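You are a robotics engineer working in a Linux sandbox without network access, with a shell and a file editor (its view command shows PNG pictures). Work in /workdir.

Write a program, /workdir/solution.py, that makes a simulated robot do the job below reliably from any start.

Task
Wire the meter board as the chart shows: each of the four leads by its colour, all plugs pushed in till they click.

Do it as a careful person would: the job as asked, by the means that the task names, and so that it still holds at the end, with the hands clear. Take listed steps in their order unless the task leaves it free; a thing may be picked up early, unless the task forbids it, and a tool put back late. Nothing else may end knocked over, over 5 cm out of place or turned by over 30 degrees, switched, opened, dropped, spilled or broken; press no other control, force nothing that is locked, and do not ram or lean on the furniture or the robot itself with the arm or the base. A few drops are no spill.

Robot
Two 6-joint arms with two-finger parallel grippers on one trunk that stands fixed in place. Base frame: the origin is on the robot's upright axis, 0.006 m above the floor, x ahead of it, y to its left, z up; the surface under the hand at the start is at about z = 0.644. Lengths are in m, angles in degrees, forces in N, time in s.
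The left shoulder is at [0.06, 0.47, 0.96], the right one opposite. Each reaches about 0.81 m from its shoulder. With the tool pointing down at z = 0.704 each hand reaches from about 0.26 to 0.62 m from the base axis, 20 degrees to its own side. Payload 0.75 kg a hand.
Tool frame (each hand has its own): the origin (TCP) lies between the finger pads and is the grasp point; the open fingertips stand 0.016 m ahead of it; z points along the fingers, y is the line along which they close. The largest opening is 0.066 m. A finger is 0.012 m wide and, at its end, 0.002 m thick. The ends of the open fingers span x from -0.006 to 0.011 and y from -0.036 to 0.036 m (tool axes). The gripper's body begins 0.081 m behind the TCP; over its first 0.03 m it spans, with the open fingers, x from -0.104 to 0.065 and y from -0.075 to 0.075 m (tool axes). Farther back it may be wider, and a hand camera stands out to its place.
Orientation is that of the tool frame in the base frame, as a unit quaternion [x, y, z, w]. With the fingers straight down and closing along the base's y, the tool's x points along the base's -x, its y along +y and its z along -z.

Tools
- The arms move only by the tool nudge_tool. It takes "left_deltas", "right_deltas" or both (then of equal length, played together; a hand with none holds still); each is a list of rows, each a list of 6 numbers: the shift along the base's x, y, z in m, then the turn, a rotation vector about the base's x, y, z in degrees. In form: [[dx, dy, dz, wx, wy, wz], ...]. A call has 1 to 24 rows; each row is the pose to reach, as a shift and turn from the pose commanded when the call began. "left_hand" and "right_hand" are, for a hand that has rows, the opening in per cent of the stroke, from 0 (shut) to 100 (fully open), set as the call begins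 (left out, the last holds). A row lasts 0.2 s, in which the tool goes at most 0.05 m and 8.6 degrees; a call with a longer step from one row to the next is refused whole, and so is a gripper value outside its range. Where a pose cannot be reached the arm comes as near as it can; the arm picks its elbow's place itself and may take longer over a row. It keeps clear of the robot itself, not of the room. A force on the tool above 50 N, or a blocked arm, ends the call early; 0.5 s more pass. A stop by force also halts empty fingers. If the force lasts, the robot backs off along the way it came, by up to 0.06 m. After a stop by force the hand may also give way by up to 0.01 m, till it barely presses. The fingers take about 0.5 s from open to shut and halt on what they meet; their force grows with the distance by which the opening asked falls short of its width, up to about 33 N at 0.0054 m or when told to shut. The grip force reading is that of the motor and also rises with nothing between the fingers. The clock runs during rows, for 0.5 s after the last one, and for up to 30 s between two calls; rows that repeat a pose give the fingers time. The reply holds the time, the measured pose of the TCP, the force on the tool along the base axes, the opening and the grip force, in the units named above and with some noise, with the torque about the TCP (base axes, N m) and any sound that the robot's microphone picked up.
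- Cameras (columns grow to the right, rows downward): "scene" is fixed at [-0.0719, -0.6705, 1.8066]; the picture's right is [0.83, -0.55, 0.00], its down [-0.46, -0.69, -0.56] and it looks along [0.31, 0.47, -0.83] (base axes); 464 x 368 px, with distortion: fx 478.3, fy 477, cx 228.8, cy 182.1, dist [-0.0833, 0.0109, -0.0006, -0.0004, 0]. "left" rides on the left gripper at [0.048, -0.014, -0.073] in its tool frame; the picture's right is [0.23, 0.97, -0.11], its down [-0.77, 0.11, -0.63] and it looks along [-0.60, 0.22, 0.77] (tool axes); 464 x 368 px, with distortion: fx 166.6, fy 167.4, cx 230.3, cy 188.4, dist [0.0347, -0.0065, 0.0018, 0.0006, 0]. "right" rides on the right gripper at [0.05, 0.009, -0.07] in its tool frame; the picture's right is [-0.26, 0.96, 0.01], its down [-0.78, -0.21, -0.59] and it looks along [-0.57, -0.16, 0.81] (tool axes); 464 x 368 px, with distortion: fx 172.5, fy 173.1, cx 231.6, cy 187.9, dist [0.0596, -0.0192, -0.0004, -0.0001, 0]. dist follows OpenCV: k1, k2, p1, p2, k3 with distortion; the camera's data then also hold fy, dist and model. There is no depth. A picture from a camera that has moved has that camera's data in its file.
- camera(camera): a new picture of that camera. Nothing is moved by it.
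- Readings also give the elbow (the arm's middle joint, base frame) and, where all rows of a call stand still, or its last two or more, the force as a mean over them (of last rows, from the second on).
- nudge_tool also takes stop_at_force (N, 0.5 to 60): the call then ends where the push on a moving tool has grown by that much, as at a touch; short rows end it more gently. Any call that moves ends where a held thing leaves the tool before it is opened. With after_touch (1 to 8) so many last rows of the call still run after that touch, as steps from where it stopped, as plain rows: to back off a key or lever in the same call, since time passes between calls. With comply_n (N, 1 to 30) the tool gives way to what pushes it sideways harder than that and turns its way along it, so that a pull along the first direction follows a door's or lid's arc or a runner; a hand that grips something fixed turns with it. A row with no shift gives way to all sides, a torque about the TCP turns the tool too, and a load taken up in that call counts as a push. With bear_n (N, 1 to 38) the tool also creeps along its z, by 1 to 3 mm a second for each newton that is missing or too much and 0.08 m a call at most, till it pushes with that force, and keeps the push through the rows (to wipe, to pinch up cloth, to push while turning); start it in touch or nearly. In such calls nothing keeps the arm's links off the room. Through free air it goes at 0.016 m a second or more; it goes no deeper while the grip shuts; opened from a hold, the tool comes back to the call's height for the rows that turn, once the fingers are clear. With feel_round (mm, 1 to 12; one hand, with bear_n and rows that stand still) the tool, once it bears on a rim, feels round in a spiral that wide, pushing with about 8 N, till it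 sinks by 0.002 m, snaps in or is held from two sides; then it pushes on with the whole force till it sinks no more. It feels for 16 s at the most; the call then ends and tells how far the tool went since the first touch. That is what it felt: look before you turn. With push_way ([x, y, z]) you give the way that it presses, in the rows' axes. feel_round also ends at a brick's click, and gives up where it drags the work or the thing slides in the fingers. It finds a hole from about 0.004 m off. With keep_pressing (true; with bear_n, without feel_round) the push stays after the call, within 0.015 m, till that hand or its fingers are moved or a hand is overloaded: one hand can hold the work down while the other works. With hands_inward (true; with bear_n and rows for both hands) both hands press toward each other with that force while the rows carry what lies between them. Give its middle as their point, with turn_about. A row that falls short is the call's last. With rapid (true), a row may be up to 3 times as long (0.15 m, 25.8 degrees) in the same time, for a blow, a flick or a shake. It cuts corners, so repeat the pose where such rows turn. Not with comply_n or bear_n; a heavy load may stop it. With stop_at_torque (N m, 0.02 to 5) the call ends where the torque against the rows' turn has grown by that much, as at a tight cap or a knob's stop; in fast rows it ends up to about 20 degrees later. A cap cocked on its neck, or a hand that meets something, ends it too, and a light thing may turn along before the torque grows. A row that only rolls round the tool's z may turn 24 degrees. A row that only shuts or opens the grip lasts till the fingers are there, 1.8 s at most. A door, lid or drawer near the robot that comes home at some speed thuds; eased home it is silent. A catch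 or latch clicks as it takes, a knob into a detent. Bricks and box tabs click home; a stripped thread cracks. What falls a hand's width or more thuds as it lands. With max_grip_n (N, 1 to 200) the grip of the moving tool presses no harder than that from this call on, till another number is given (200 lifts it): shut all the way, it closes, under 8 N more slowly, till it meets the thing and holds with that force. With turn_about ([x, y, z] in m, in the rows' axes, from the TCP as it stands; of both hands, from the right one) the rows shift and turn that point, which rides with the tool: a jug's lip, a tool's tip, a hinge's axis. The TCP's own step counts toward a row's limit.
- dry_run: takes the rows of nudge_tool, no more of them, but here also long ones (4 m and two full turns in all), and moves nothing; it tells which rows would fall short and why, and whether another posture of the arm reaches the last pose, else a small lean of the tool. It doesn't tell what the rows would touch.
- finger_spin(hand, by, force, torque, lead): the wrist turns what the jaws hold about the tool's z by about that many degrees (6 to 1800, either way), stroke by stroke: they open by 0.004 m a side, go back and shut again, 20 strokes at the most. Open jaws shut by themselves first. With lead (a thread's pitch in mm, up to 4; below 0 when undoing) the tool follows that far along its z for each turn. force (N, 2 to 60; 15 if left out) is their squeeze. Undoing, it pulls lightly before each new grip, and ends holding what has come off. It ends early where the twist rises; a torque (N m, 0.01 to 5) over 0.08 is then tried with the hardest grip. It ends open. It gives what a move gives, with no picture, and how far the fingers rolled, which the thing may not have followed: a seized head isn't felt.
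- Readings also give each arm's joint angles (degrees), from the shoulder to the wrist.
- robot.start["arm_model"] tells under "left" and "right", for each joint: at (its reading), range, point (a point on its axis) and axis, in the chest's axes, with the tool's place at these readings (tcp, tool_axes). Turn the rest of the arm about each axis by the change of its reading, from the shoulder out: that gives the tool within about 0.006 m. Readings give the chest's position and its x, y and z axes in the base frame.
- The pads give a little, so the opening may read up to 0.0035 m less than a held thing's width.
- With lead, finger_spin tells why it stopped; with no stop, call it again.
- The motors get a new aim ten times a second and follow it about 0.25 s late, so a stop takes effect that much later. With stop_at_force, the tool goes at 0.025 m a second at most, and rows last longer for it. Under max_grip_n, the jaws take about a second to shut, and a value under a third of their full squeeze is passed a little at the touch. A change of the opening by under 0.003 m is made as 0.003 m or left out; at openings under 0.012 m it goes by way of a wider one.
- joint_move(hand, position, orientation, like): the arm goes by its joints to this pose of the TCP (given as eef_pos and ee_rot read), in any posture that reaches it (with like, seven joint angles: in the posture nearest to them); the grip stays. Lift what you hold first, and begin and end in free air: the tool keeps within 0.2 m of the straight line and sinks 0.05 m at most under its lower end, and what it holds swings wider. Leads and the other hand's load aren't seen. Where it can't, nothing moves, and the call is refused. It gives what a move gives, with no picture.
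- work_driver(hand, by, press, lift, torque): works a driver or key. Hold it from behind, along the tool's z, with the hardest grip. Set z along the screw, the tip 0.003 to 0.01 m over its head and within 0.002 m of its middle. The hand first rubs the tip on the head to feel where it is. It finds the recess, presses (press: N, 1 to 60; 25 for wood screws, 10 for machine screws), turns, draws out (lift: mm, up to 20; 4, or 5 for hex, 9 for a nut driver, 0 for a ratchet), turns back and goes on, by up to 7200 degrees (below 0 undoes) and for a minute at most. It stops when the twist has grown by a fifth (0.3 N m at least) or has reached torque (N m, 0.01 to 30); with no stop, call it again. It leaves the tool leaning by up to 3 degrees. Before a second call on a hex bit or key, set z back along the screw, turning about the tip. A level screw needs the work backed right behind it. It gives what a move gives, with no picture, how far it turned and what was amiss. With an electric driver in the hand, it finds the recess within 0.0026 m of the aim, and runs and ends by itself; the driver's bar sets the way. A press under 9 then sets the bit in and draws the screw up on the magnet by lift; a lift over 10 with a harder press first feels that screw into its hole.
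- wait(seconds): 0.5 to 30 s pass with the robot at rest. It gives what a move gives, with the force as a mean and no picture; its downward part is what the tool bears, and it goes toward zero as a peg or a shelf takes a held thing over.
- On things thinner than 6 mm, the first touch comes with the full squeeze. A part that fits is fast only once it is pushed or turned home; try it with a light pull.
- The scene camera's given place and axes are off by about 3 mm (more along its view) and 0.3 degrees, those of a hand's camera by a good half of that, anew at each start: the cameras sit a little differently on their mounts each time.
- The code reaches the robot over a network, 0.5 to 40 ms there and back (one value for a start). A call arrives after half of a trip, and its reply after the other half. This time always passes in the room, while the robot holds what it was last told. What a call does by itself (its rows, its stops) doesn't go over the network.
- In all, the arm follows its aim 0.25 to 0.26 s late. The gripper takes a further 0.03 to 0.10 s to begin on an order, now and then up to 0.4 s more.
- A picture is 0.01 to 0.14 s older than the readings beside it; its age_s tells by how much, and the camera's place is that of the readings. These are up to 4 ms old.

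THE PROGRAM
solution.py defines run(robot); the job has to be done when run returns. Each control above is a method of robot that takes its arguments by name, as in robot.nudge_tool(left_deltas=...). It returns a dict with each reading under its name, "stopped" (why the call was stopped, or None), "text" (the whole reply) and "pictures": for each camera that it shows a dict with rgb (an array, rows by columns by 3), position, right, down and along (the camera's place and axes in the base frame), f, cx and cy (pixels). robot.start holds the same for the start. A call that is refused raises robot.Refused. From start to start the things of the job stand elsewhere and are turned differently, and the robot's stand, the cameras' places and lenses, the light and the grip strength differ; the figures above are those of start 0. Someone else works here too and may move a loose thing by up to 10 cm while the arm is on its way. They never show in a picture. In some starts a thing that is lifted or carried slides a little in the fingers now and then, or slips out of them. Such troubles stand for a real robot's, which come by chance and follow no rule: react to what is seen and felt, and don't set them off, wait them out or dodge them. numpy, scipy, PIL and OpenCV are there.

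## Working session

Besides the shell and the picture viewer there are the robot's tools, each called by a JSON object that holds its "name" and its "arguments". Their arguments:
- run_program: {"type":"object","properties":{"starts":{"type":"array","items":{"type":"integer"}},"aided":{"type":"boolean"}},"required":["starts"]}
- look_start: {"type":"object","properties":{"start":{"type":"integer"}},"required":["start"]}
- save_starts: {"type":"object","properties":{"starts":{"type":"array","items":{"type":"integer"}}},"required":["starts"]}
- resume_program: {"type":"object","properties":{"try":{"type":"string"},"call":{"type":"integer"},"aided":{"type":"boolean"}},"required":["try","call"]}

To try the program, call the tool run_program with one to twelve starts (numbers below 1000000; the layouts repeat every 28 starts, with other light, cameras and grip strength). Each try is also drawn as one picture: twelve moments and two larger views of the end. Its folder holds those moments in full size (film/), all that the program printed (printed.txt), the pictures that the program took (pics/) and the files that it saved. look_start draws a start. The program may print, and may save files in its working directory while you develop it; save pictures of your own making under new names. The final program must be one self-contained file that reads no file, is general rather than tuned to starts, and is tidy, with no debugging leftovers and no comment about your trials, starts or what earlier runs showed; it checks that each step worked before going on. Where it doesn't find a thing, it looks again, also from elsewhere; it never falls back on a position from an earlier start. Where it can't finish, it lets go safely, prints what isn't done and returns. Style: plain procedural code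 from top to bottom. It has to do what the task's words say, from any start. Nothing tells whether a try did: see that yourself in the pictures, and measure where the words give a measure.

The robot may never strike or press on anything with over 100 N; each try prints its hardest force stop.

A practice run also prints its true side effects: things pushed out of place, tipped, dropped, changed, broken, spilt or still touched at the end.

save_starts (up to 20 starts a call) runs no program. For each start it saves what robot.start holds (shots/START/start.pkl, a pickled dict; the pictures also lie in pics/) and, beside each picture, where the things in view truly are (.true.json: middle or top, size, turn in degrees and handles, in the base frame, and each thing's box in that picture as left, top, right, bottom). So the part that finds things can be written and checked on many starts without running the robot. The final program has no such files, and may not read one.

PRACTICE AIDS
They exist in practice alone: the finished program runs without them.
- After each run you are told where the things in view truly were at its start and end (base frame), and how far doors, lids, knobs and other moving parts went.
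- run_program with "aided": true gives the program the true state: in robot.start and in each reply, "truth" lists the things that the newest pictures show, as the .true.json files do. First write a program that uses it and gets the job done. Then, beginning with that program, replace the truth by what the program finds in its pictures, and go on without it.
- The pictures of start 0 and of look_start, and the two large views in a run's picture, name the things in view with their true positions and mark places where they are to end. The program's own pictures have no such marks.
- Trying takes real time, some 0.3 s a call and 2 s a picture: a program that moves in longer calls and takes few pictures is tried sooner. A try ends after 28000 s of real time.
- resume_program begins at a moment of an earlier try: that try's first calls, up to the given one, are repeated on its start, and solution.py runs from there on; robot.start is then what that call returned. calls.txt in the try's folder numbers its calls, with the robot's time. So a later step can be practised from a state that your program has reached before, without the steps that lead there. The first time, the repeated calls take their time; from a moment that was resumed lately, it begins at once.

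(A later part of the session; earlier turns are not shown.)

```bash
cd /workdir && cat src/f_plugs.py src/h_survey.py src/i_plan.py
```

```text
# ---------------------------------------------------------------- finding plugs

def new_plug(world, colour, kind, middle, axes):
    """A plug by the middle of its body and its axes: x toward the tip, z up."""
    scale = world["board"]["scale"] * MM
    return {"colour": colour, "kind": kind, "middle": middle, "axes": axes, "scale": scale,
            "size": np.array(PLUGS[kind][:3]) * scale, "tip": PLUGS[kind][4] * scale}


def heading(plug):
    return np.degrees(np.arctan2(plug["axes"][1, 0], plug["axes"][0, 0]))


def in_patch(plug, patch, points):
    """Where points given in a plug's axes appear in a patch, and the patch's mm for each metre there."""
    seen = (plug["middle"] + points @ plug["axes"].T - patch["eye"]) @ patch["axes"]
    return seen[..., :2] * patch["range"] / seen[..., 2:], patch["range"] / seen[..., 2]


def outline_distance(plug, patch, places):
    """How far places of a patch lie outside the outline of the plug's body and boot (mm)."""
    signs, scale, half = np.array(list(itertools.product((1, -1), repeat=3))), plug["scale"], plug["size"] / 2
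    rounding = PLUGS[plug["kind"]][3] * scale
    boot = np.where(signs[:, :1] > 0, [0, 1.4, 1.4], [10, 0.3, 0.3]) * signs * scale - [half[0], 0, 0]
    distances = []
    for corners, radius in ((signs * (half - rounding), rounding), (boot, 2.6 * scale)):
        flat, zoom = in_patch(plug, patch, corners)
        normals = unit((flat[:, None] - flat)[~np.eye(8, dtype=bool)][:, ::-1] * [1, -1] + 1e-12)
        distances.append((places @ normals.T - (normals @ flat.T + radius * zoom).max(1)).max(-1))
    return np.minimum(*distances)


def aim_patch(view, plug):
    """A camera at the view's place that is aimed straight at a plug and measures in mm at its distance."""
    sight = plug["middle"] - view["eye"]
    across = unit(np.cross(view["axes"][:, 1], sight))
    return {"eye": view["eye"], "axes": np.c_[across, np.cross(unit(sight), across), unit(sight)],
            "range": np.linalg.norm(sight) / MM}


def cut_patch(view, plug):
    """The edge of the plug's colour around it, and a sample of places that are inside or outside that colour."""
    patch, steps = aim_patch(view, plug), np.arange(-36, 36, 0.3)
    grid = plane(steps, steps, patch["range"])
    pixels, masks = project(view, view["eye"] + grid @ patch["axes"].T), colour_masks(view)
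    others = np.float32(sum(masks.values()) - masks[plug["colour"]] > 0.5)
    known = sample(view["clear"] * (1 - cv2.dilate(others, np.ones((3, 3)))), pixels) > 0.9
    inside = np.uint8(sample(masks[plug["colour"]], pixels) > 0.5)
    edge = cv2.morphologyEx(inside, cv2.MORPH_GRADIENT, cv2.getStructuringElement(cv2.MORPH_CROSS, (3, 3))) > 0
    sparse = np.s_[::3, ::3]
    return dict(patch, edge=grid[edge & known, :2], places=grid[sparse][known[sparse], :2],
                inside=inside[sparse][known[sparse]])


def fit_plug(plug, views, spread):
    """Fit a plug to its outlines. Spread: how far its place (mm), turn (degrees) and size (mm) may be off."""
    patches, x = [cut_patch(view, plug) for view in views], np.zeros(9)

    def changed(x):
        shift, twist, growth = (x * spread).reshape(3, 3)
        return dict(plug, middle=plug["middle"] + plug["axes"] @ shift * MM,
                    axes=plug["axes"] @ turn(np.radians(twist)), size=plug["size"] + growth * MM)

    def misses(x):
        trial = changed(x)
        return np.concatenate([outline_distance(trial, patch, patch["edge"]) for patch in patches])

    nearness = np.concatenate([np.full(len(patch["edge"]), min(100 / patch["range"], 1.0)) for patch in patches])
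    for tolerance in np.r_[np.geomspace(2.5, 0.4, 9), [0.4] * 3]:
        miss = misses(x)
        slope = np.array([misses(x + step) - miss for step in 1e-3 * np.eye(9)]) / 1e-3
        cable = np.array([-plug["size"][0] / 2 - 15 * plug["scale"], 0, 0])
        off_cable = np.concatenate([np.linalg.norm(patch["edge"] - in_patch(changed(x), patch, cable)[0], axis=1) > 6
                                    for patch in patches])
        weight = 0.2 * off_cable * (nearness / tolerance) ** 2 / (1 + (miss / tolerance) ** 2 / 2) ** 2
        x = x - np.linalg.solve((slope * weight) @ slope.T + np.eye(9), (slope * weight) @ miss + x)
    distance = np.concatenate([outline_distance(changed(x), patch, patch["places"]) for patch in patches])
    inside = np.concatenate([patch["inside"] for patch in patches])
    filled = inside[distance < -0.7].sum() / (np.sum(distance < -0.7) + 5)
    traced = np.sum(np.abs(misses(x)) * np.sqrt(nearness) < 0.6) / (2.7 * np.sum(np.abs(distance) < 0.9) + 30)
    return dict(changed(x), filled=filled, traced=traced, quality=filled ** 3 * min(traced, 1.0))


def plug_spots(mask, size):
    """Grid cells and headings at which a lead's top view (1 mm a cell) looks like a plug, the likeliest first."""
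    length, width = size[:2] / MM / 2
    wide = cv2.morphologyEx(np.uint8(blur(mask, 2) > 0.3), cv2.MORPH_OPEN, np.ones((41, 41)))
    mask = mask * (1 - cv2.dilate(wide, np.ones((31, 31))))
    cells, score, yaws, spots = plane(np.arange(-32, 33), np.arange(-32, 33), 0), 0 * mask, 0 * mask, []
    for yaw in range(0, 360, 10):
        x, y, _ = np.moveaxis(cells @ level_axes(yaw), 2, 0)
        y, beside, behind = np.abs(y), np.abs(x) < length, np.abs(x + length + 8) < 5
        parts = ((1.0, beside & (y < width - 1)), (0.5, behind & (y < 2.5)), (-0.4, behind & (np.abs(y - 7.5) < 2)),
                 (-0.4, beside & (np.abs(y - width - 4) < 1.5)), (-0.6, (np.abs(x - length - 7) < 3.5) & (y < width)))
        match = cv2.filter2D(mask, -1, sum(weight * part / part.sum() for weight, part in parts))
        score, yaws = np.maximum(score, match), np.where(match > score, yaw, yaws)
    while score.max() > 0.8 and len(spots) < 6:
        i, j = np.unravel_index(score.argmax(), score.shape)
        spots.append((i, j, yaws[i, j]))
        cv2.circle(score, (int(j), int(i)), 11, 0, -1)
    return spots


def before_board(world, points):
    """How far points lie in front of the devices' faces."""
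    return (world["board"]["first"] - points) @ level_axes(world["board"]["yaw"])[:, 0]


def fit_lying(world, colour, kind, on_side, middle, yaw, views):
    """Fit a plug that lies on the table near a place, flat or on its side."""
    plug = new_plug(world, colour, kind, middle, level_axes(yaw) @ turn([np.pi / 2 * on_side, 0, 0]))
    plug["middle"] = np.r_[middle[:2], world["table"] + plug["size"][1 if on_side else 2] / 2]
    spread = np.array([[4, 4, 2], [4, 2, 12], [1.2, 0.6, 0.4] if kind == "small usb" else [0.3, 0.2, 0.2]])
    spread[:2] = spread[:2, [0, 2, 1] if on_side else [0, 1, 2]]
    return dict(fit_plug(plug, views, spread.ravel()), on_side=on_side)


def best_lying(world, colour, middle, yaw, views, ways=(False,)):
    """The best fit among the kinds of plug that are still loose and the ways in which they may lie."""
    fits = [fit_lying(world, colour, kind, on_side, middle, yaw, views)
            for kind in open_kinds(world, colour) for on_side in ways]
    return max(fits, key=lambda fit: fit["quality"] - 0.15 * fit["on_side"] - 0.03 * (fit["kind"] == "small usb"))


def open_kinds(world, colour):
    return sorted({SOCKETS[name][1] for name in open_sockets(world, colour)})


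def open_sockets(world, colour):
    return [name for name in CHART[colour] if name not in world["seated"]]


def find_plugs(world, views, colour):
    """The loose plugs of a lead that the views show."""
    x, y, _ = between_sockets(world, colour)
    points = plane(np.arange(0.14, x + 0.04, MM), np.arange(y - 0.38, y + 0.38, MM), world["table"] + 7 * MM)
    mask = top_view(views, points, colour) * (before_board(world, points) > 5 * MM)
    plugs = []
    for i, j, yaw in plug_spots(mask, new_plug(world, colour, SOCKETS[CHART[colour][1]][1], None, None)["size"]):
        showing = [view for view in views if sample(view["clear"], project(view, points[i, j][None, None])) > 0.9]
        showing = sorted(showing, key=lambda view: np.linalg.norm(view["eye"] - points[i, j]))[:3]
        if showing and all(np.linalg.norm(np.cross(unit(points[i, j] - showing[0]["eye"]),
                                                   seated["middle"] - showing[0]["eye"])) > 14 * MM
                           for seated in world["seated"].values() if seated["colour"] == colour):
            plugs.append(best_lying(world, colour, points[i, j], yaw, showing))
    kept = []
    for plug in sorted(plugs, key=lambda plug: -plug["quality"]):
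        if plug["quality"] > 0.3 and all(np.linalg.norm(plug["middle"] - other["middle"]) > 10 * MM for other in kept):
            kept.append(plug)
    P('   found', colour, [dsc(p) for p in kept])  #D
    return kept[:len(open_sockets(world, colour))]


def lead_stretches(world, views, plug):
    """Stretches of the lead behind a plug, each described like a plug, by which it can be pulled."""
    steps = np.arange(-130, 131) * MM
    points = plane(steps, steps, 0) + np.r_[plug["middle"][:2], world["table"] + 2 * MM]
    mask, way = blur(top_view(views, points, plug["colour"]), 0.8), np.radians(heading(plug) + 180)
    trail, bends = [130 + 21 * np.array([np.cos(way), np.sin(way)])], np.radians(np.arange(-24, 25, 3))
    for _ in range(22):
        directions = np.c_[np.cos(way + bends), np.sin(way + bends)]
        probes = trail[-1] + directions[:, None] * np.arange(3, 13, 3)[:, None]
        score = sample(mask, probes[..., ::-1]).mean(1) - 0.2 * np.abs(bends)
        if score.max() < 0.2:
            break
        way += bends[score.argmax()]
        trail.append(trail[-1] + 4 * directions[score.argmax()])
    stretches = []
    for i in range(3, len(trail) - 2, 3):
        yaw = np.degrees(np.arctan2(*(trail[i - 2] - trail[i + 2])[::-1]))
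        stretch = new_plug(world, plug["colour"], "lead", points[0, 0] + np.r_[trail[i], 0] * MM, level_axes(yaw))
        stretches.append(dict(stretch, on_side=False, behind=(21 + 4 * i) * MM))
    return stretches
def dsc(p): return '%s %s y%.0f t%.0f r%.0f f%.2f q%.2f' % (p['kind'][:3], np.round(p['middle'] * 1000, 1), heading(p), np.degrees(np.arcsin(p['axes'][2, 0])), np.degrees(np.arctan2(*p['axes'][2, 1:])), p.get('filled', 0), p.get('quality', 0))  #D


# ---------------------------------------------------------------- the survey

def own_views(world, arm):
    return [view for view in world["views"] if view["arm"] is arm]


def park(world, arm):
    """Take the hand up and aside, out of the other one's way."""
    for x, y, rise in ((0.33, 0.40, 0.30), (0.36, 0.36, 0.26), (0.38, 0.33, 0.20)):
        place = np.array([x, y * arm["side"], world["table"] + rise])
        if np.linalg.norm(tool_pose(arm)[0] - place) < 0.02 \
                or travel(arm, (place, tool_axes(-15 * arm["side"], 15)), world["table"] + 0.1):
            return


def take_turn(world, arm):
    """Make this arm the working one."""
    for other in world["arms"]:
        if other is not arm:
            park(world, other)


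def look_from(world, arm, poses, height):
    """The views from those of the poses that the arm can reach."""
    return [look(arm) for pose in poses if travel(arm, pose, world["table"] + height, 100)]


def look_from_best(arm, poses, costs, height):
    """The view, as a list of one or none, from the reachable pose of least cost and awkwardness."""
    strain = postures(arm, poses)[1]
    for index in np.argsort(strain + costs)[:6]:
        if strain[index] < 1 and travel(arm, poses[index], height, 100):
            return [look(arm)]
    return []


def side_poses(world, arm, rows):
    """Poses for an arm from rows of x, y, height over the table, yaw, pitch and roll given for the left arm."""
    side = arm["side"]
    return [(np.array([x, y * side, world["table"] + z]), tool_axes(yaw * side, pitch, roll * side))
            for x, y, z, yaw, pitch, roll in rows]


def survey_table(world):
    """Calibrate the arms on views from above and find the table's height."""
    rows = np.array([[0.42, 0.25, 0.21, 10, 0, -12], [0.36, 0.10, 0.22, 20, 20, 0], [0.33, 0.16, 0.29, -10, 5, 10],
                     [0.34, 0.28, 0.21, -35, 20, -8], [0.38, 0.33, 0.30, -15, 15, 0]])
    for arm in world["arms"]:
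        swing(arm, solve(arm, *side_poses(world, arm, rows[-1:])[0], arm["q"])[0])
    for shift in ([0, 0, 0, 0, 0, 0], [0.03, 0, 0, -10, 8, 0], [-0.03, 0, 0.01, 10, 5, 0]):
        for arm in world["arms"]:
            views = look_from(world, arm, side_poses(world, arm, rows + shift), 0.2)
            if views and "colours" not in arm:
                find_mount(arm, views)
                find_colours(arm, views, world["table"])
            add_views(world, views)
        if calibrate(world) > 0.35 and min(len(own_views(world, arm)) for arm in world["arms"]) >= 4:
            height, agreement = find_table(world["views"], world["table"])
            if agreement > 0.4:
                world["table"] = height
                return True
    return False


def survey_board(world):
    """Find the board from nearer by."""
    rows = np.array([[0.38, 0.30, 0.14, -10, 15, 0], [0.36, 0.17, 0.12, 10, 25, 0], [0.37, 0.06, 0.14, 0, 25, 0]])
    for shift in ([0, 0, 0, 0, 0, 0], [0.05, 0.04, 0, 0, 5, 0], [0.03, -0.03, 0, -15, 10, 0]):
        for arm in world["arms"]:
            take_turn(world, arm)
            add_views(world, look_from(world, arm, side_poses(world, arm, rows + shift), 0.12))
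        calibrate(world)
        world["table"] = find_table(world["views"], world["table"], 0.01)[0]
        world["board"] = find_board(world["views"], world["table"])
        if world["board"]["score"] > 0.3:
            return True
    return False


def look_at_socket(world, arm, name, stands):
    """Take close views of a socket; each stand is the tool's place from it (mm: before, left, above)."""
    yaw, views = world["board"]["yaw"], []
    choices = np.array(list(itertools.product((0, 20, 40), (0, 12, -12), (12, 18, 25, 32, 39, 45))))
    for before, left, above in stands:
        poses = [(socket_guess(world, name) + level_axes(yaw + slant) @ [-before - back, left, above] * MM,
                  tool_axes(yaw + slant, pitch)) for back, slant, pitch in choices]
        views += look_from_best(arm, poses, np.abs(choices - [0, 0, 25]) @ [0.015, 0.03, 0.01], poses[0][0][2])
    return views


def survey_sockets(world):
    """Measure each socket of the chart with the hand on its side, and correct the board's line by them."""
    sides = {name: world["arms"][int(socket_guess(world, name)[1] < 0)] for pair in CHART.values() for name in pair}
    for arm in world["arms"][::-1]:
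        take_turn(world, arm)
        for name in sorted(sides, key=lambda name: abs(socket_guess(world, name)[1])):
            if sides[name] is arm:
                add_views(world, look_at_socket(world, arm, name, [(55, 0, 80), (45, 0, 15)]))
    calibrate(world)
    for name, arm in sides.items():
        world["mouths"][name, arm["name"]] = find_socket(world, own_views(world, arm), name)
    found = [(SOCKETS[name][0] * MM, mouth) for (name, _), mouth in world["mouths"].items() if mouth is not None]
    if len(found) < 5:
        return False
    along, first = np.polyfit(*zip(*found), 1)
    world["board"].update(first=first + 0.35 * along * UP, yaw=np.degrees(np.arctan2(along[0], -along[1])),
                          scale=np.linalg.norm(along))
    return True


def mouth_of(world, arm, name):
    """A socket's mouth as this arm measures it, or None; the arm takes more views where those so far don't do."""
    key = name, arm["name"]
    for stands in ([(55, 0, 80), (55, 0, 25)], [(70, 15, 50), (60, -15, 100)], [(60, -12, 35), (45, 12, 70)]):
        if world["mouths"].get(key) is None:
            add_views(world, look_at_socket(world, arm, name, stands))
            world["mouths"][key] = find_socket(world, own_views(world, arm), name)
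    if world["mouths"][key] is None:
        world["mouths"][key] = find_socket(world, world["views"], name)
    return world["mouths"][key]


def look_at_table(world, spot):
    """A view from above of the table around a spot, with the hand that gets there most easily."""
    spot, choices = np.r_[spot[:2], world["table"]], list(itertools.product(range(-60, 61, 20), (0, 12, 24)))
    poses = [(spot + 0.15 * UP - level_axes(yaw)[:, 0] * (0.012 + 0.003 * pitch), tool_axes(yaw, pitch))
             for yaw, pitch in choices]
    costs = np.abs(choices) @ [0.003, 0.006]
    for arm in sorted(world["arms"], key=lambda arm: (postures(arm, poses)[1] + costs).min() - spot[1] * arm["side"]):
        take_turn(world, arm)
        views = look_from_best(arm, poses, costs, world["table"] + 0.12)
        if views:
            return views
    return []


def search_lead(world, colour):
    """Look for a lead's loose plugs where they were last seen, then farther round; give them and the views."""
    spots = [plug["middle"] for plug in world["loose"][colour]]
    spots = ([np.mean(spots, axis=0)] if len(spots) > 1 else []) + spots
    middle = between_sockets(world, colour)
    spots += [np.array([x, np.clip(middle[1] + y, -0.42, 0.42)]) for y in (0, 0.18, -0.18)
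              for x in (middle[0] - 0.09, 0.33)]
    views, plugs = [], []
    for count, spot in enumerate(spots):
        views += look_at_table(world, spot)
        plugs = find_plugs(world, views, colour) if views else []
        good = sum(plug["quality"] > (0.4 if count else 0.55) for plug in plugs)
        if good == len(open_sockets(world, colour)) or (good and count >= 3):
            break
    world["loose"][colour] = plugs
    return plugs, views


# ---------------------------------------------------------------- planning

def laid(world, plug, spot, yaw):
    """The plug as it would lie flat on the table at a spot."""
    return dict(plug, middle=np.r_[spot[:2], world["table"] + plug["size"][2] / 2], axes=level_axes(yaw),
                on_side=False)


def at_socket(world, plug, mouth, offset):
    """The plug in line with a socket, its tip at this offset from the mouth (inward, left, up)."""
    axes = level_axes(world["board"]["yaw"])
    return dict(plug, middle=mouth + axes @ offset - axes[:, 0] * (plug["size"][0] / 2 + plug["tip"]), axes=axes,
                on_side=False)


def grip_place(pitch):
    """Where along a plug it is taken (mm): farther back where the fingers overhang it or the arm stretches."""
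    return round(np.interp(pitch, [0, 7, 17, 37, 47], [-1, -6, -1, -1, -4]))


def grip_pose(plug, pitch, shift=0):
    """The tool's pose with the pads on a plug's sides and the fingertips just above its underside."""
    axes = tool_axes(heading(plug), pitch + np.degrees(np.arcsin(plug["axes"][2, 0])))
    position = plug["middle"] + plug["axes"][:, 0] * (grip_place(pitch) + shift) * MM - axes @ [2.5 * MM, 0, 13 * MM]
    underside = plug["middle"][2] - plug["size"][1 if plug["on_side"] else 2] / 2
    position[2] = underside + 1.5 * MM - min(FINGER_EDGES[1:, 0] * [1, 0, 1] @ axes[2]) * MM
    return position, axes


def raised(pose, height):
    return pose[0] + height * UP, pose[1]


def room_for(world, poses, opening):
    """For each pose, the gap between the gripper and the devices or the plugs that stand out of them."""
    corners = [np.mean(pair, axis=0) for block in FINGER_BLOCKS for pair in itertools.product(block[::2], block)]
    corners = np.vstack([np.vstack([corners, *FINGER_BLOCKS]) * MM + [0, opening / 2, 0], GRIPPER_BODY])
    positions, axes = map(np.array, zip(*poses))
    points = positions[:, None] + np.vstack([corners, corners * [1, -1, 1]]) @ axes.swapaxes(1, 2)
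    tops = world["table"] + 2.25 * (world["board"]["first"][2] - world["table"])
    gaps = [np.maximum(before_board(world, points) - 3 * MM, points[..., 2] - tops)]
    for plug, back in itertools.product(world["seated"].values(), (0, 12 * MM, 24 * MM)):
        gaps.append(np.linalg.norm(points - plug["middle"] + plug["axes"][:, 0] * back, axis=-1) - 9 * MM + back / 5)
    return np.min(gaps, axis=(0, 2))


def grip_costs(world, arm, plugs, pitches):
    """How hard it is to take each lying plug at each pitch; 1 or more where it cannot be done."""
    poses = [grip_pose(plug, pitch) for plug in plugs for pitch in pitches]
    strain = postures(arm, poses + [raised(pose, 0.07) for pose in poses])[1].reshape(2, -1).max(0)
    tight = np.maximum(1.2 - room_for(world, poses, 28 * MM) / (8 * MM), 0)
    return np.maximum(strain, tight).reshape(len(plugs), -1)


def socket_costs(world, arm, plug, name, pitches):
    """How hard it is to bring a plug into a socket at each pitch; 1 or more where it cannot be done."""
    poses = [grip_pose(at_socket(world, plug, socket_guess(world, name), offset), pitch)
             for offset in ([plug["tip"] + 4 * MM, 0, 0], [-0.02, 0, 0]) for pitch in pitches]
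    return postures(arm, poses)[1].reshape(2, -1).max(0)


def direct_plans(world, plug, name):
    """The ways to take a plug straight to its socket."""
    plans, goal = [], at_socket(world, plug, socket_guess(world, name), [-0.02, 0, 0])
    for arm in world["arms"]:
        for pitch, take, bring in zip(PLUG_PITCHES, grip_costs(world, arm, [plug], PLUG_PITCHES)[0],
                                      socket_costs(world, arm, plug, name, PLUG_PITCHES)):
            tried = sum(0.1 + 0.15 * (step["pitch"] == pitch) for step in world["steps"]
                        if step["direct"] and step["socket"] == name and step["arm"] is arm)
            if max(take, bring) < HARDEST:
                plans.append({"cost": 0.5 * take + 0.6 * bring + 0.25 * (pitch / 22 - 1) ** 2 + tried,
                              "arm": arm, "pitch": pitch, "goal": goal, "direct": True})
    return plans


def clutter_beside(views, plug, places, ignored):
    """How much lead lies at places (mm along and across) around a plug; the ignored plug is left out."""
    points = plug["middle"] + (places * MM) @ level_axes(heading(plug)).T
    total, count = 0.0, 1e-3
    for view in views:
        pixels, patch = project(view, points), aim_patch(view, ignored)
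        flat = in_patch(ignored, patch, (points - ignored["middle"]) @ ignored["axes"])[0]
        seen = (outline_distance(ignored, patch, flat) > 1.5) * sample(view["clear"], pixels)
        total = total + seen * sum(sample(mask, pixels) for mask in colour_masks(view).values())
        count = count + seen
    return total / count


def choose_grip(views, plug, pitch):
    """Where along a plug the fingers find most room: how crowded it is there, the shift and the gap on either side."""
    xs, gaps = np.arange(-20, 21), np.arange(1, 15)
    sides = [clutter_beside(views, plug, plane(xs, side * (plug["size"][1] / MM / 2 + gaps), -2), plug)
             for side in (1, -1)]
    choices = []
    for shift in range(-7 - grip_place(pitch), 1 if 0 < pitch < 15 else 4):
        taken = [(clutter[np.abs(xs - grip_place(pitch) - shift + 2) <= 10] > 0.4).mean(0) for clutter in sides]
        free = np.array([np.argmax(np.r_[row, 1] > 0.1) for row in taken])
        choices.append((np.sum(taken / gaps) + 0.01 * abs(shift), shift, free))
    crowded, shift, free = min(choices, key=lambda choice: choice[0])
    return crowded, shift, np.clip(np.maximum(free - 5, free / 2 - 1), 2, 8) * MM


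def under_leads(world, point):
    """1 under a lead that hangs from a seated plug, 0 well clear of them all."""
    offsets = [(plug["middle"] - point) @ level_axes(world["board"]["yaw"]) for plug in world["seated"].values()]
    return max((np.interp(np.hypot(max(before - 0.09, 0), aside), [0.012, 0.04], [1, 0])
                for before, aside, _ in offsets), default=0.0)


def hindrance(world, views, plug):
    """How much speaks against a grip here: things beside it, leads over it and grips that came to nothing."""
    setbacks = sum(np.linalg.norm(spot - plug["middle"]) < 15 * MM for spot in world["setbacks"])
    return choose_grip(views, plug, 22)[0] + under_leads(world, plug["middle"]) + 0.7 * setbacks


def resting_places(world, plug, name, views):
    """Ways for a plug to lie before its socket, and how poor each is as a start for plugging it in."""
    mouth, axes, yaws = socket_guess(world, name), level_axes(world["board"]["yaw"]), (-50, -25, 0, 25, 50)
    goals = [laid(world, plug, mouth + axes @ [-before, aside, 0], yaw) for before, aside, yaw in itertools.product(
        (0.08, 0.105, 0.135, 0.17), np.arange(-0.15, 0.16, 0.025), yaws)]
    onward = np.min([np.maximum(grip_costs(world, arm, goals, PLUG_PITCHES[::2]),
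                                socket_costs(world, arm, plug, name, PLUG_PITCHES[::2])).min(1)
                     for arm in world["arms"]], axis=0).reshape(-1, len(yaws))
    # Once let go, the springy lead turns a plug away from its other end.
    onward = np.log1p(onward + onward[:, [-1 if name == CHART[plug["colour"]][0] else 0]]).ravel() / 1.5
    around = plane(np.arange(-25, 30, 2), np.arange(-22, 23, 2), -3)
    return goals, onward + [6 * clutter_beside(views, goal, around, plug).mean() + under_leads(world, goal["middle"])
                            + 0.002 * abs(heading(goal)) + np.linalg.norm(goal["middle"] - mouth) for goal in goals]


def shifting_plans(world, part, goals, costs):
    """The ways to bring a plug to one of the goals by taking this part: the plug or a stretch of its lead."""
    goals = [laid(world, part, goal["middle"] - goal["axes"][:, 0] * part.get("behind", 0), heading(goal))
             for goal in goals]
    costs = costs + [np.interp(np.linalg.norm(goal["middle"] - part["middle"]), [0.02, 0.04], [1, 0])
                     + np.interp(goal["middle"][0], [0.26, 0.3], [3, 0]) for goal in goals]
    plans = []
    for arm in world["arms"]:
        take = grip_costs(world, arm, [part], SHIFT_PITCHES)[0]
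        for pitch, cost in zip(SHIFT_PITCHES[take < HARDEST], take[take < HARDEST]):
            lay = grip_costs(world, arm, goals, [pitch])[:, 0]
            total = np.where(lay < HARDEST, 0.5 * cost + 0.3 * lay + costs + 0.005 * abs(pitch - 10), np.inf)
            if total.min() < np.inf:
                plans.append({"cost": total.min(), "arm": arm, "pitch": pitch, "goal": goals[total.argmin()],
                              "direct": False})
    return plans


def first_workable(world, plans):
    """The cheapest of the plans whose whole way the robot itself finds in reach, or None."""
    for plan in sorted(plans, key=lambda plan: plan["cost"])[:25]:
        take_turn(world, plan["arm"])
        start, goal = grip_pose(plan["part"], plan["pitch"]), grip_pose(plan["goal"], plan["pitch"])
        if reachable(plan["arm"], [raised(start, 0.07), raised(start, -0.01), *route(start, goal, start[0][2] + 0.05)]):
            return plan
    return None


def pair_up(world, plugs, colour):
    """Each loose plug of a lead with its socket: by its width, else so that the lead does not cross itself."""
    names = open_sockets(world, colour)
    if len(open_kinds(world, colour)) == 2:
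        if len(plugs) == 1:
            return [(plugs[0], name) for name in names if SOCKETS[name][1] == plugs[0]["kind"]]
        return list(zip(sorted(plugs, key=lambda plug: plug["size"][1]),
                        sorted(names, key=lambda name: PLUGS[SOCKETS[name][1]][1])))
    if len(plugs) == 1:
        return [(plugs[0], min(names, key=lambda name: abs(socket_guess(world, name)[1] - plugs[0]["middle"][1])))]
    left = np.cross(UP, sum(plug["axes"][:, 0] for plug in plugs) + [0.5, 0, 0])
    return list(zip(sorted(plugs, key=lambda plug: -plug["middle"] @ left), names))


def harm_to_other_end(world, plugs, plug, name):
    """How badly plugging in this end first would leave the other: dragged to the board, crossed or overhung."""
    mouth, harm = socket_guess(world, name), 0.0
    for other in plugs:
        if other is not plug:
            before = before_board(world, other["middle"]) - 0.5 * before_board(world, plug["middle"])
            aside = (other["middle"] - mouth)[1] * np.sign((between_sockets(world, plug["colour"]) - mouth)[1])
            harm += np.interp(before, [0, 0.06], [0.6, 0]) + np.interp(aside, [0, 0.04], [0.5, 0])
    return harm


def choose_step(world, plugs, colour, views):
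    """The best next step for a lead: plug an end in, or first move it to a better place. None if there is none."""
    pairs, plans = pair_up(world, plugs, colour), []
    for plug, name in pairs:
        extra = hindrance(world, views, plug) + harm_to_other_end(world, plugs, plug, name) - 0.5 * plug["quality"]
        plans += [dict(plan, cost=plan["cost"] + extra, plug=plug, part=plug, socket=name)
                  for plan in direct_plans(world, plug, name)]
    easy = first_workable(world, [plan for plan in plans if plan["cost"] < 0.6])
    if easy:
        return easy
    for plug, name in pairs:
        goals, costs = resting_places(world, plug, name, views)
        for part in [plug] + lead_stretches(world, views, plug):
            extra = hindrance(world, views, part) + (0.3 + 4 * part["behind"] if part is not plug else 0)
            extra += 0.4 + 0.25 * sum(step["socket"] == name for step in world["steps"])
            plans += [dict(plan, cost=plan["cost"] + extra, plug=plug, part=part, socket=name)
                      for plan in shifting_plans(world, part, goals, costs)]
    return first_workable(world, plans)
```

```bash
cd /workdir && cat build.py devwrap.py tr.py lp.py ed.py sm.py | head -170; ls runs | tr '\n' ' '; ls runs/013_start15
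```

```text
import glob,sys
# build.py dev|final [main file]
mode=sys.argv[1];main=sys.argv[2] if len(sys.argv)>2 else 'src/z_main.py'
s=''.join(open(f).read() for f in sorted(glob.glob('src/[a-y]_*.py'))+[main])
if mode=='final': s=''.join(l for l in s.splitlines(True) if not l.rstrip().endswith('#D'))
else: s+=open('devwrap.py').read()
compile(s,'solution.py','exec');open('solution.py','w').write(s);print(len(s.splitlines()),'lines')


import pickle, time, traceback, sys
np.set_printoptions(precision=2, suppress=True, linewidth=220)
_LOG = []; _OUT = [sys.stdout]
def P(*a): print('[%d]' % len(_LOG), *a, file=_OUT[0], flush=True)
class _Rec:
    def __init__(s, r): s.r = r; s.start = r.start; s.Refused = r.Refused
    def __getattr__(s, n):
        def f(**k):
            try: r = getattr(s.r, n)(**k)
            except s.Refused as e:
                _LOG.append((n, k, str(e))); P('REFUSED', n, str(e)[:200]); raise
            d = dict(r)
            if d.get('pictures'): d['pictures'] = {c: dict(p, rgb=cv2.imencode('.png', p['rgb'])[1]) for c, p in d['pictures'].items()}
            _LOG.append((n, k, d)); s.last = r
            x = [l for l in r['text'].split('\n') if not l.startswith(('left_', 'right_', 'chest', 'time_s', 'left joints', 'right joints', 'taken', 'every row', 'stops so far'))]
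            if x: P('>>', n, str(x)[:260])
            return r
        return f
_run = run
def run(robot):
    _OUT[0] = open('out.txt', 'w'); t = time.time()
    try: _run(_Rec(robot))
    except Exception: P(traceback.format_exc()); print('CRASH')
    finally:
        import resource; P('real', round(time.time() - t), 'cpu', round(time.process_time()), 'MB', resource.getrusage(0).ru_maxrss >> 10); pickle.dump((robot.start, _LOG), open('log.pkl', 'wb'))
# tr.py RUN_START from to colour : calls with the true pose of the plug nearest to the working hand
import sys,pickle,numpy as np
log=pickle.load(open('runs/%s/log.pkl'%sys.argv[1].replace('_','_start'),'rb'))[1]
for i in range(int(sys.argv[2])-1,min(int(sys.argv[3]),len(log))):
    n,k,r=log[i]
    if n=='dry_run' or isinstance(r,str): continue
    h='left' if 'left' in str(list(k))+str(k.get('camera'))+str(k.get('hand')) else 'right'
    T=[t for t in r.get('truth',[]) if 'plug' in t['name'] and sys.argv[4] in t['name']]
    print(i+1,n[:5],len(k.get(h+'_deltas',[])),r.get(h+'_eef_pos'),r.get(h+'_ft_force'),r.get(h+'_gripper_width'),[(t['centre'],t['yaw']+90,t['tilt']-90) for t in T])
# lp.py out cols scale run idx... : pictures of logged camera calls (index = the last camera call at or before idx)
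import sys,pickle,cv2,glob
from mont import mont
out,cols,scale=sys.argv[1],int(sys.argv[2]),float(sys.argv[3]);ims=[];log=None
for a in sys.argv[4:]:
    if '_' in a: log=pickle.load(open('runs/%s/log.pkl'%a.replace('_','_start'),'rb'))[1];r=a;continue
    i=min(int(a),len(log))-1
    while log[i][0]!='camera': i-=1
    im=cv2.imdecode(list(log[i][2]['pictures'].values())[0]['rgb'],1)[::-1,::-1,::-1].copy()
    cv2.putText(im,'%s %d'%(r,i+1),(4,14),0,0.5,(0,255,0));ims.append(im)
mont(ims,'v/'+out+'.png',cols,scale)
import re,glob
def _find(a):
    fs=[f for f in glob.glob('src/*.py') if a in open(f).read()];assert len(fs)==1,(fs,a);return fs[0]
def sub(a,b):
    f=_find(a);s=open(f).read();assert s.count(a)==1,(s.count(a),a);open(f,'w').write(s.replace(a,b))
def swap(name,new):
    f=_find('\ndef %s('%name);s=open(f).read();m=re.search(r'^def %s\(.*?(?=\n\n\n|\Z)'%name,s,re.S|re.M)
    if not new: open(f,'w').write(s[:m.start()]+s[m.end()+3:] if m.end()<len(s) else s[:m.start()-2]);return
    open(f,'w').write(s[:m.start()]+new.strip('\n')+('\n' if m.end()==len(s) else '')+s[m.end():])
# sm.py RUN [starts] : compact story of runs
import sys,glob,re
run=sys.argv[1]
ds=sorted(glob.glob(f'runs/{run}_start*'),key=lambda d:int(d.split('start')[1]))
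if len(sys.argv)>2: ds=[f'runs/{run}_start{s}' for s in sys.argv[2:]]
for d in ds:
    out=[]
    for l in open(d+'/out.txt'):
        w=l.split()
        if len(w)<2: continue
        n=w[0][1:-1]
        if w[1]=='PLAN':
            m=re.search(r'(left|right) (-?\d+) (SHIFT)?',l);out.append(' %s%s%s%s@%s'%(w[2][0],m[1][0].upper(),m[2],('D' if w[3]=='lea' else 'S') if m[3] else '',n))
        elif w[1]=='down': out.append('v')
        elif w[1]=='shut': out.append('g')
        elif w[1]=='touch': out.append('.')
        elif w[1]=='SEATED': out.append('+')
        elif w[1]=='NO': out.append(' NOSTEP-%s@%s'%(w[3][0],n))
        elif w[1]=='>>' and 'snap' not in l and 'dry_run' not in l: out.append('[%s]'%l.split("['")[-1][:22])
        elif w[1].isupper() and w[1]!='SURVEY': out.append('<%s>'%w[1])
        elif w[1]=='Traceback': out.append(' CRASH')
        elif w[1]=='real': out.append(' t'+w[2])
    print(d.split('start')[1]+':'+''.join(out))
002_start1 004_start0 005_start0 005_start1 005_start8 006_start0 006_start1 007_start0 008_start0 009_start0 009_start1 009_start13 009_start8 010_start0 010_start8 011_start1 011_start10 011_start11 011_start12 011_start13 011_start2 011_start3 011_start4 011_start5 011_start6 011_start7 011_start9 012_start1 012_start10 012_start14 012_start15 012_start16 012_start17 012_start18 012_start19 012_start2 012_start7 013_start10 013_start15 013_start20 013_start21 013_start22 013_start23 013_start24 013_start25 013_start26 013_start27 calls.txt
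film
film.png
log.pkl
out.txt
pics
printed.txt
solution.py
```

```bash
cd /workdir && awk -F'[][]' '$2>=262 && $2<=600' runs/013_start15/out.txt | grep -v "near\|dry_run" | cut -c1-220 | head -120
```

```text
[262]       push 5.5 [ 4.19 -0.14 -0.44] [-14.6  -8.6   1.8] False
[263]       push 9.5 [ 6.49 -0.24 -0.63] [-15.   -4.6   2.5] False
[264] >> nudge_tool ['heard: snap']
[264]       push 11.0 [ 8.71 -0.39 -0.58] [-17.5  -6.2   1.5] True
[264] SEATED MODEM POWER right 22 [-1.19 -0.39 -0.58]
[270]    found red ['pow [ 515.6 -141.1  726.5] y37 t-0 r-4 f0.99 q0.79']
[271] PLAN red lea [ 470.6 -175.9  722.1] y34 t0 r0 f0.00 q0.00 right 10 SHIFT lea [ 399.3 -249.7  722.2] y0 t0 r0 f0.00 q0.00 1.03
[274]    down [-0.16  1.49  2.56] [-11.4  -8.3   9.7]
[275]    down [ 0.75 -1.03  2.34] [-13.1 -10.   14.4]
[277]    shut lead 2.6
[287]    found red ['pow [ 463.6 -260.7  727.6] y-16 t-0 r-3 f0.99 q0.92', 'pow [ 452.5 -258.5  726.9] y177 t-0 r-1 f0.84 q0.31']
[288] PLAN red pow [ 463.6 -260.7  727.6] y-16 t-0 r-3 f0.99 q0.92 right 17 POWER UNIT 12 V -0.32
[291]    close pow [ 464.1 -260.3  726.6] y-15 t0 r1 f0.99 q0.86 [26.01 12.55 12.79] False
[294]    close pow [ 464.3 -260.2  726.9] y-15 t1 r-0 f0.99 q0.89 [25.97 12.41 12.77] False
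[294]    grip 0.0 0 [8. 8.]
[296]    down [ 0.85 -0.16  0.49] [-5.6 -2.9  4. ]
[297]    shut 12.72 power False pow [ 464.4 -260.2  726.8] y-15 t1 r1 f0.99 q0.92 [ 3.33 -2.25 11.52]
[302]    held pow [ 500.1 -249.1  758.8] y0 t-0 r-0 f0.99 q0.77 [1.02 0.25 0.67] [1.02 0.25 0.67] [-0.    0.03 -0.02]
[304]     touch 0 [1.48 0.36 0.6 ] [-11.5  -5.    4.2]
[305]       push 4.0 [ 3.21 -0.05  0.54] [-13.9  -4.8   3.9] False
[306]       push 5.5 [ 5.54 -0.11  0.6 ] [-17.4  -4.6   4.2] False
[307] >> nudge_tool ['heard: snap']
[307]       push 7.0 [8.29 0.02 0.58] [-19.2  -6.7   3.6] True
[307] SEATED POWER UNIT 12 V right 17 [-1.61  0.02  0.58]
[315]    found blue ['net [397.2  12.6 727.1] y-57 t-0 r3 f0.99 q0.91', 'net [474.9  39.2 726.3] y3 t0 r2 f0.99 q0.79']
[316] PLAN blue net [474.9  39.2 726.3] y3 t0 r2 f0.99 q0.79 left 22 ENERGY HUB LAN -0.39
[319]    close net [473.1  40.2 725.7] y3 t0 r1 f0.99 q0.87 [25.98 15.57 13.79] False
[322]    close net [475.   39.8 726.8] y3 t1 r2 f0.97 q0.61 [26.12 15.62 13.84] False
[322]    grip 0.0 0 [8. 8.]
[324]    down [-0.39 -0.36  1.67] [-7.4  9.1  4.6]
[326]    shut 15.76 network False net [475.2  39.9 726.6] y3 t1 r2 f0.97 q0.60 [ 1.01  0.17 13.61]
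[331]    held net [492.  130.2 763.7] y0 t-0 r-0 f0.99 q0.77 [-0.59  0.67  1.25] [-0.23  0.77  0.97] [ 0.01 -0.16 -0.07]
[333]     touch 0 [2.03 0.2  0.17] [-7.8  7.2  2.3]
[334]       push 4.0 [ 4.77  1.03 -0.77] [-9.5  5.9  1.1] False
[335]       push 5.5 [ 8.71  1.16 -0.9 ] [-10.    4.8   0.7] False
[336]       push 7.0 [11.07  1.26 -1.12] [-15.3   5.4   2.2] False
[337] >> nudge_tool ['heard: snap']
[337]       push 8.5 [14.86  1.25 -1.11] [-9.9  0.1  0.3] True
[337] SEATED ENERGY HUB LAN left 22 [ 1.37  1.25 -1.11]
[343]    found blue ['net [399.8  15.3 725.8] y-66 t-1 r4 f0.99 q0.91']
[344] PLAN blue net [399.8  15.3 725.8] y-66 t-1 r4 f0.99 q0.91 left 20 SHIFT net [365.3 -60.6 727.3] y-25 t0 r0 f0.99 q0.91 0.68
[347]    close net [399.1  14.6 726.9] y-66 t0 r1 f0.99 q0.89 [25.99 15.61 13.79] False
[350]    close net [398.9  15.  727.6] y-66 t-1 r2 f1.00 q0.90 [25.97 15.47 13.75] False
[350]    grip 0.0 0 [8. 8.]
[352]    down [ 1.25 -0.64  2.  ] [-4.8  6.8  4. ]
[353]    down [ 0.07 -1.18  0.91] [-3.6  5.   3.5]
[355]    shut 15.57 network False net [398.9  15.  727.6] y-66 t-1 r2 f1.00 q0.90 [ 2.15  0.39 11.72]
[367]    found blue []
[372]    found blue []
[375]    found blue []
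[378]    found blue []
[381]    found blue ['net [252.5 363.1 727. ] y-156 t0 r-1 f0.91 q0.47']
[382] PLAN blue net [252.5 363.1 727. ] y-156 t0 r-1 f0.91 q0.47 left 20 SHIFT net [365.3 -60.6 727.4] y-25 t0 r0 f0.91 q0.47 0.93
[386]    close net [253.  355.9 730.6] y-153 t-0 r78 f0.99 q0.88 [25.99 15.73 13.87] True
[389]    close net [252.4 355.6 731.3] y-153 t-0 r-5 f0.98 q0.66 [26.   15.65 13.81] False
[389]    grip 0.0 0 [8. 8.]
[391]    down [ 2.21 -0.09  0.33] [-4.2  0.6  4.9]
[392]    shut 13.86 network True net [253.1 356.2 732.1] y-153 t-0 r77 f0.99 q0.78 [-0.91 -2.05 10.28]
[405]    found blue ['net [377.2 -54.3 726.7] y-59 t-0 r8 f0.99 q0.70']
[406] PLAN blue net [377.2 -54.3 726.7] y-59 t-0 r8 f0.99 q0.70 right 22 MODEM LAN -0.29
[409]    close net [374.9 -55.4 727.1] y-52 t-2 r7 f0.96 q0.56 [25.84 15.77 13.82] False
[412]    close net [375.9 -55.9 728.6] y-52 t-4 r12 f0.96 q0.53 [25.83 15.62 13.74] False
[412]    grip 0.0 0 [8. 8.]
[414]    down [ 1.31  0.11 -0.09] [ -6.6 -10.    3.5]
[415]    shut 18.23 network False net [375.9 -55.9 728.7] y-52 t-4 r12 f0.96 q0.51 [ 1.59 -1.77 10.79]
[421]    found blue ['net [377.9 -52.3 727.2] y-60 t-0 r6 f0.99 q0.70']
[422] PLAN blue net [377.9 -52.3 727.2] y-60 t-0 r6 f0.99 q0.70 right 27 MODEM LAN 0.58
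[425]    close net [374.9 -53.4 726.9] y-56 t-1 r7 f0.93 q0.49 [25.94 15.7  13.81] False
[428]    close net [377.2 -55.5 726.6] y-52 t-3 r10 f0.94 q0.45 [25.84 15.77 13.75] False
[428]    grip 0.0 0 [8. 8.]
[430]    down [2.13 3.4  7.6 ] [-4.1 -8.2  3.7]
[431]    down [0.53 1.18 4.53] [ -5.8 -10.5   3.7]
[432]    down [-0.27  0.37  2.64] [ -4.9 -10.7   3.9]
[434]    shut 17.76 network False net [377.4 -55.7 726.5] y-52 t-3 r10 f0.94 q0.44 [ 0.52 -0.4  14.71]
[440]    found blue ['net [376.5 -53.  727.2] y-59 t-0 r5 f0.99 q0.71']
[441] PLAN blue net [376.5 -53.  727.2] y-59 t-0 r5 f0.99 q0.71 right 17 MODEM LAN 1.41
[444]    close net [375.4 -55.3 725.9] y-54 t-1 r7 f0.98 q0.75 [25.78 15.73 13.8 ] False
[447]    close net [375.8 -54.5 728. ] y-54 t-4 r9 f0.98 q0.65 [25.65 15.74 13.74] False
[447]    grip 0.0 0 [8. 8.]
[449]    down [0.7  1.4  1.82] [-6.8 -9.4  2.9]
[450]    down [ 1.02 -0.86  0.69] [-7.2 -9.5  3.2]
[452]    shut 17.38 network False net [375.9 -54.6 727.8] y-54 t-4 r9 f0.98 q0.67 [ 2.14 -1.78 11.8 ]
[457]    wide net [495.1 -60.2 760.9] y0 t-0 r0 f0.98 q0.46 | net [494.6 -59.7 762.3] y0 t-7 r0 f0.99 q0.56
[457]    held net [495.1 -60.2 760.9] y0 t-0 r0 f0.98 q0.46 [ 1.4  -1.03  0.7 ] [ 1.4  -1.03  0.7 ] [0.04 0.38 0.05]
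[459]     touch 0 [ 1.6  -0.28  1.63] [-10.2 -11.6   2.1]
[460]       push 4.0 [ 4.56 -1.96  2.14] [-14.3  -9.8   1.1] False
[461]       push 5.5 [ 5.4  -1.33  0.85] [-16.4 -11.7   0.7] False
[462]       push 9.5 [ 6.05 -1.07  0.21] [-24.8 -12.6   3.2] False
[463]       push 13.5 [ 6.2  -1.11  0.26] [-25.2  -9.2   4.9] False
[464]       push 17.5 [ 6.8  -1.02  0.46] [-29.9 -11.1   4.1] False
[465]       push 21.5 [ 8.28 -1.76  0.99] [-27.2  -2.4   4.2] False
[466]       push 25.5 [ 8.47 -1.86  1.08] [-35.   -8.4   7.3] False
[467]       push 29.5 [ 8.79 -1.78  1.31] [-43.9 -17.    2.7] False
[469]    wide net [493.6 -62.8 759.3] y1 t-1 r-1 f0.97 q0.40 | net [491.6 -62.  762.4] y0 t-12 r-1 f0.99 q0.70
[469]    held net [494.  -62.4 760.1] y0 t-12 r-1 f0.99 q0.70 [-2.29  0.4   2.47] [ 0.14 -0.01  0.15] [ 0.04 11.87 -0.04]
[471]     touch 1 [ 1.86 -0.5  -0.32] [ -9.1 -10.1   2.4]
[472]       push 4.0 [ 5.34 -1.9   0.81] [-10.   -9.4   2.3] False
[473]       push 5.5 [ 6.67 -1.81 -0.86] [-13.6  -9.3   1.7] False
[474]       push 9.5 [ 7.69 -1.36 -1.77] [-20.3 -11.6   3.4] False
[475]       push 13.5 [ 8.36 -1.41 -1.77] [-25.9 -11.2   2.9] False
[476]       push 17.5 [ 8.66 -1.44 -1.76] [-27.7  -8.4   6.9] False
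[477]       push 21.5 [ 8.74 -1.49 -1.83] [-34.9  -8.9   7.3] False
[478]       push 25.5 [ 8.8  -1.51 -1.97] [-29.6   2.7   7.6] False
[479]       push 29.5 [11.26 -1.38 -1.87] [-38.7 -14.6   6.3] False
[480]       push 31.0 [12.43 -1.69 -1.62] [-34.8  -6.3   3.4] False
[481]       push 35.0 [13.4  -1.79 -1.61] [-39.3 -12.7   2.8] False
[482] >> nudge_tool ['stopped in row 1 (right hand): the force on the tool passed its limit at 50 N (the readings are from after the stop); the commanded pose is now the measured one']
[482]       push 39.0 [13.87 -0.68 -1.72] [-2.  -2.9  1.9] False
[485]    wide net [498.1 -56.4 772.8] y2 t2 r-0 f0.99 q0.64 | net [496.4 -56.1 773.8] y2 t0 r-0 f0.99 q0.72
[485]    held net [498.7 -56.4 772.4] y2 t2 r-0 f0.99 q0.64 [-0.55  0.26  0.31] [ 0.    0.18 -0.03] [ 0.04 -0.15 -0.03]
[487]     touch 2 [ 2.18 -0.06  0.43] [-8.1 -9.7  1.5]
[488]       push 4.0 [ 5.81 -1.98  1.01] [-9.8 -7.8  2.3] False
[489]       push 5.5 [ 6.86 -1.55 -1.19] [-10.4  -5.2   0.9] False
[490]       push 9.5 [ 9.73 -1.33 -1.59] [-17.5  -9.4   2.5] False
[491]       push 11.0 [10.57 -1.35 -1.64] [-20.8 -11.9   3.2] False
[492]       push 15.0 [11.44 -1.63 -1.87] [-24.4  -6.9   4.2] False
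[493]       push 19.0 [12.35 -1.72 -1.83] [-27.7  -3.3   5. ] False
[494]       push 23.0 [12.91 -1.73 -1.75] [-17.9   7.   -0.4] False
[495]       push 27.0 [13.78 -1.69 -2.04] [-37.5 -12.3   6.1] False
[496] >> nudge_tool ['stopped in row 1 (right hand): the force on the tool passed its limit at 50 N (the readings are from after the stop); the commanded pose is now the measured one']
```

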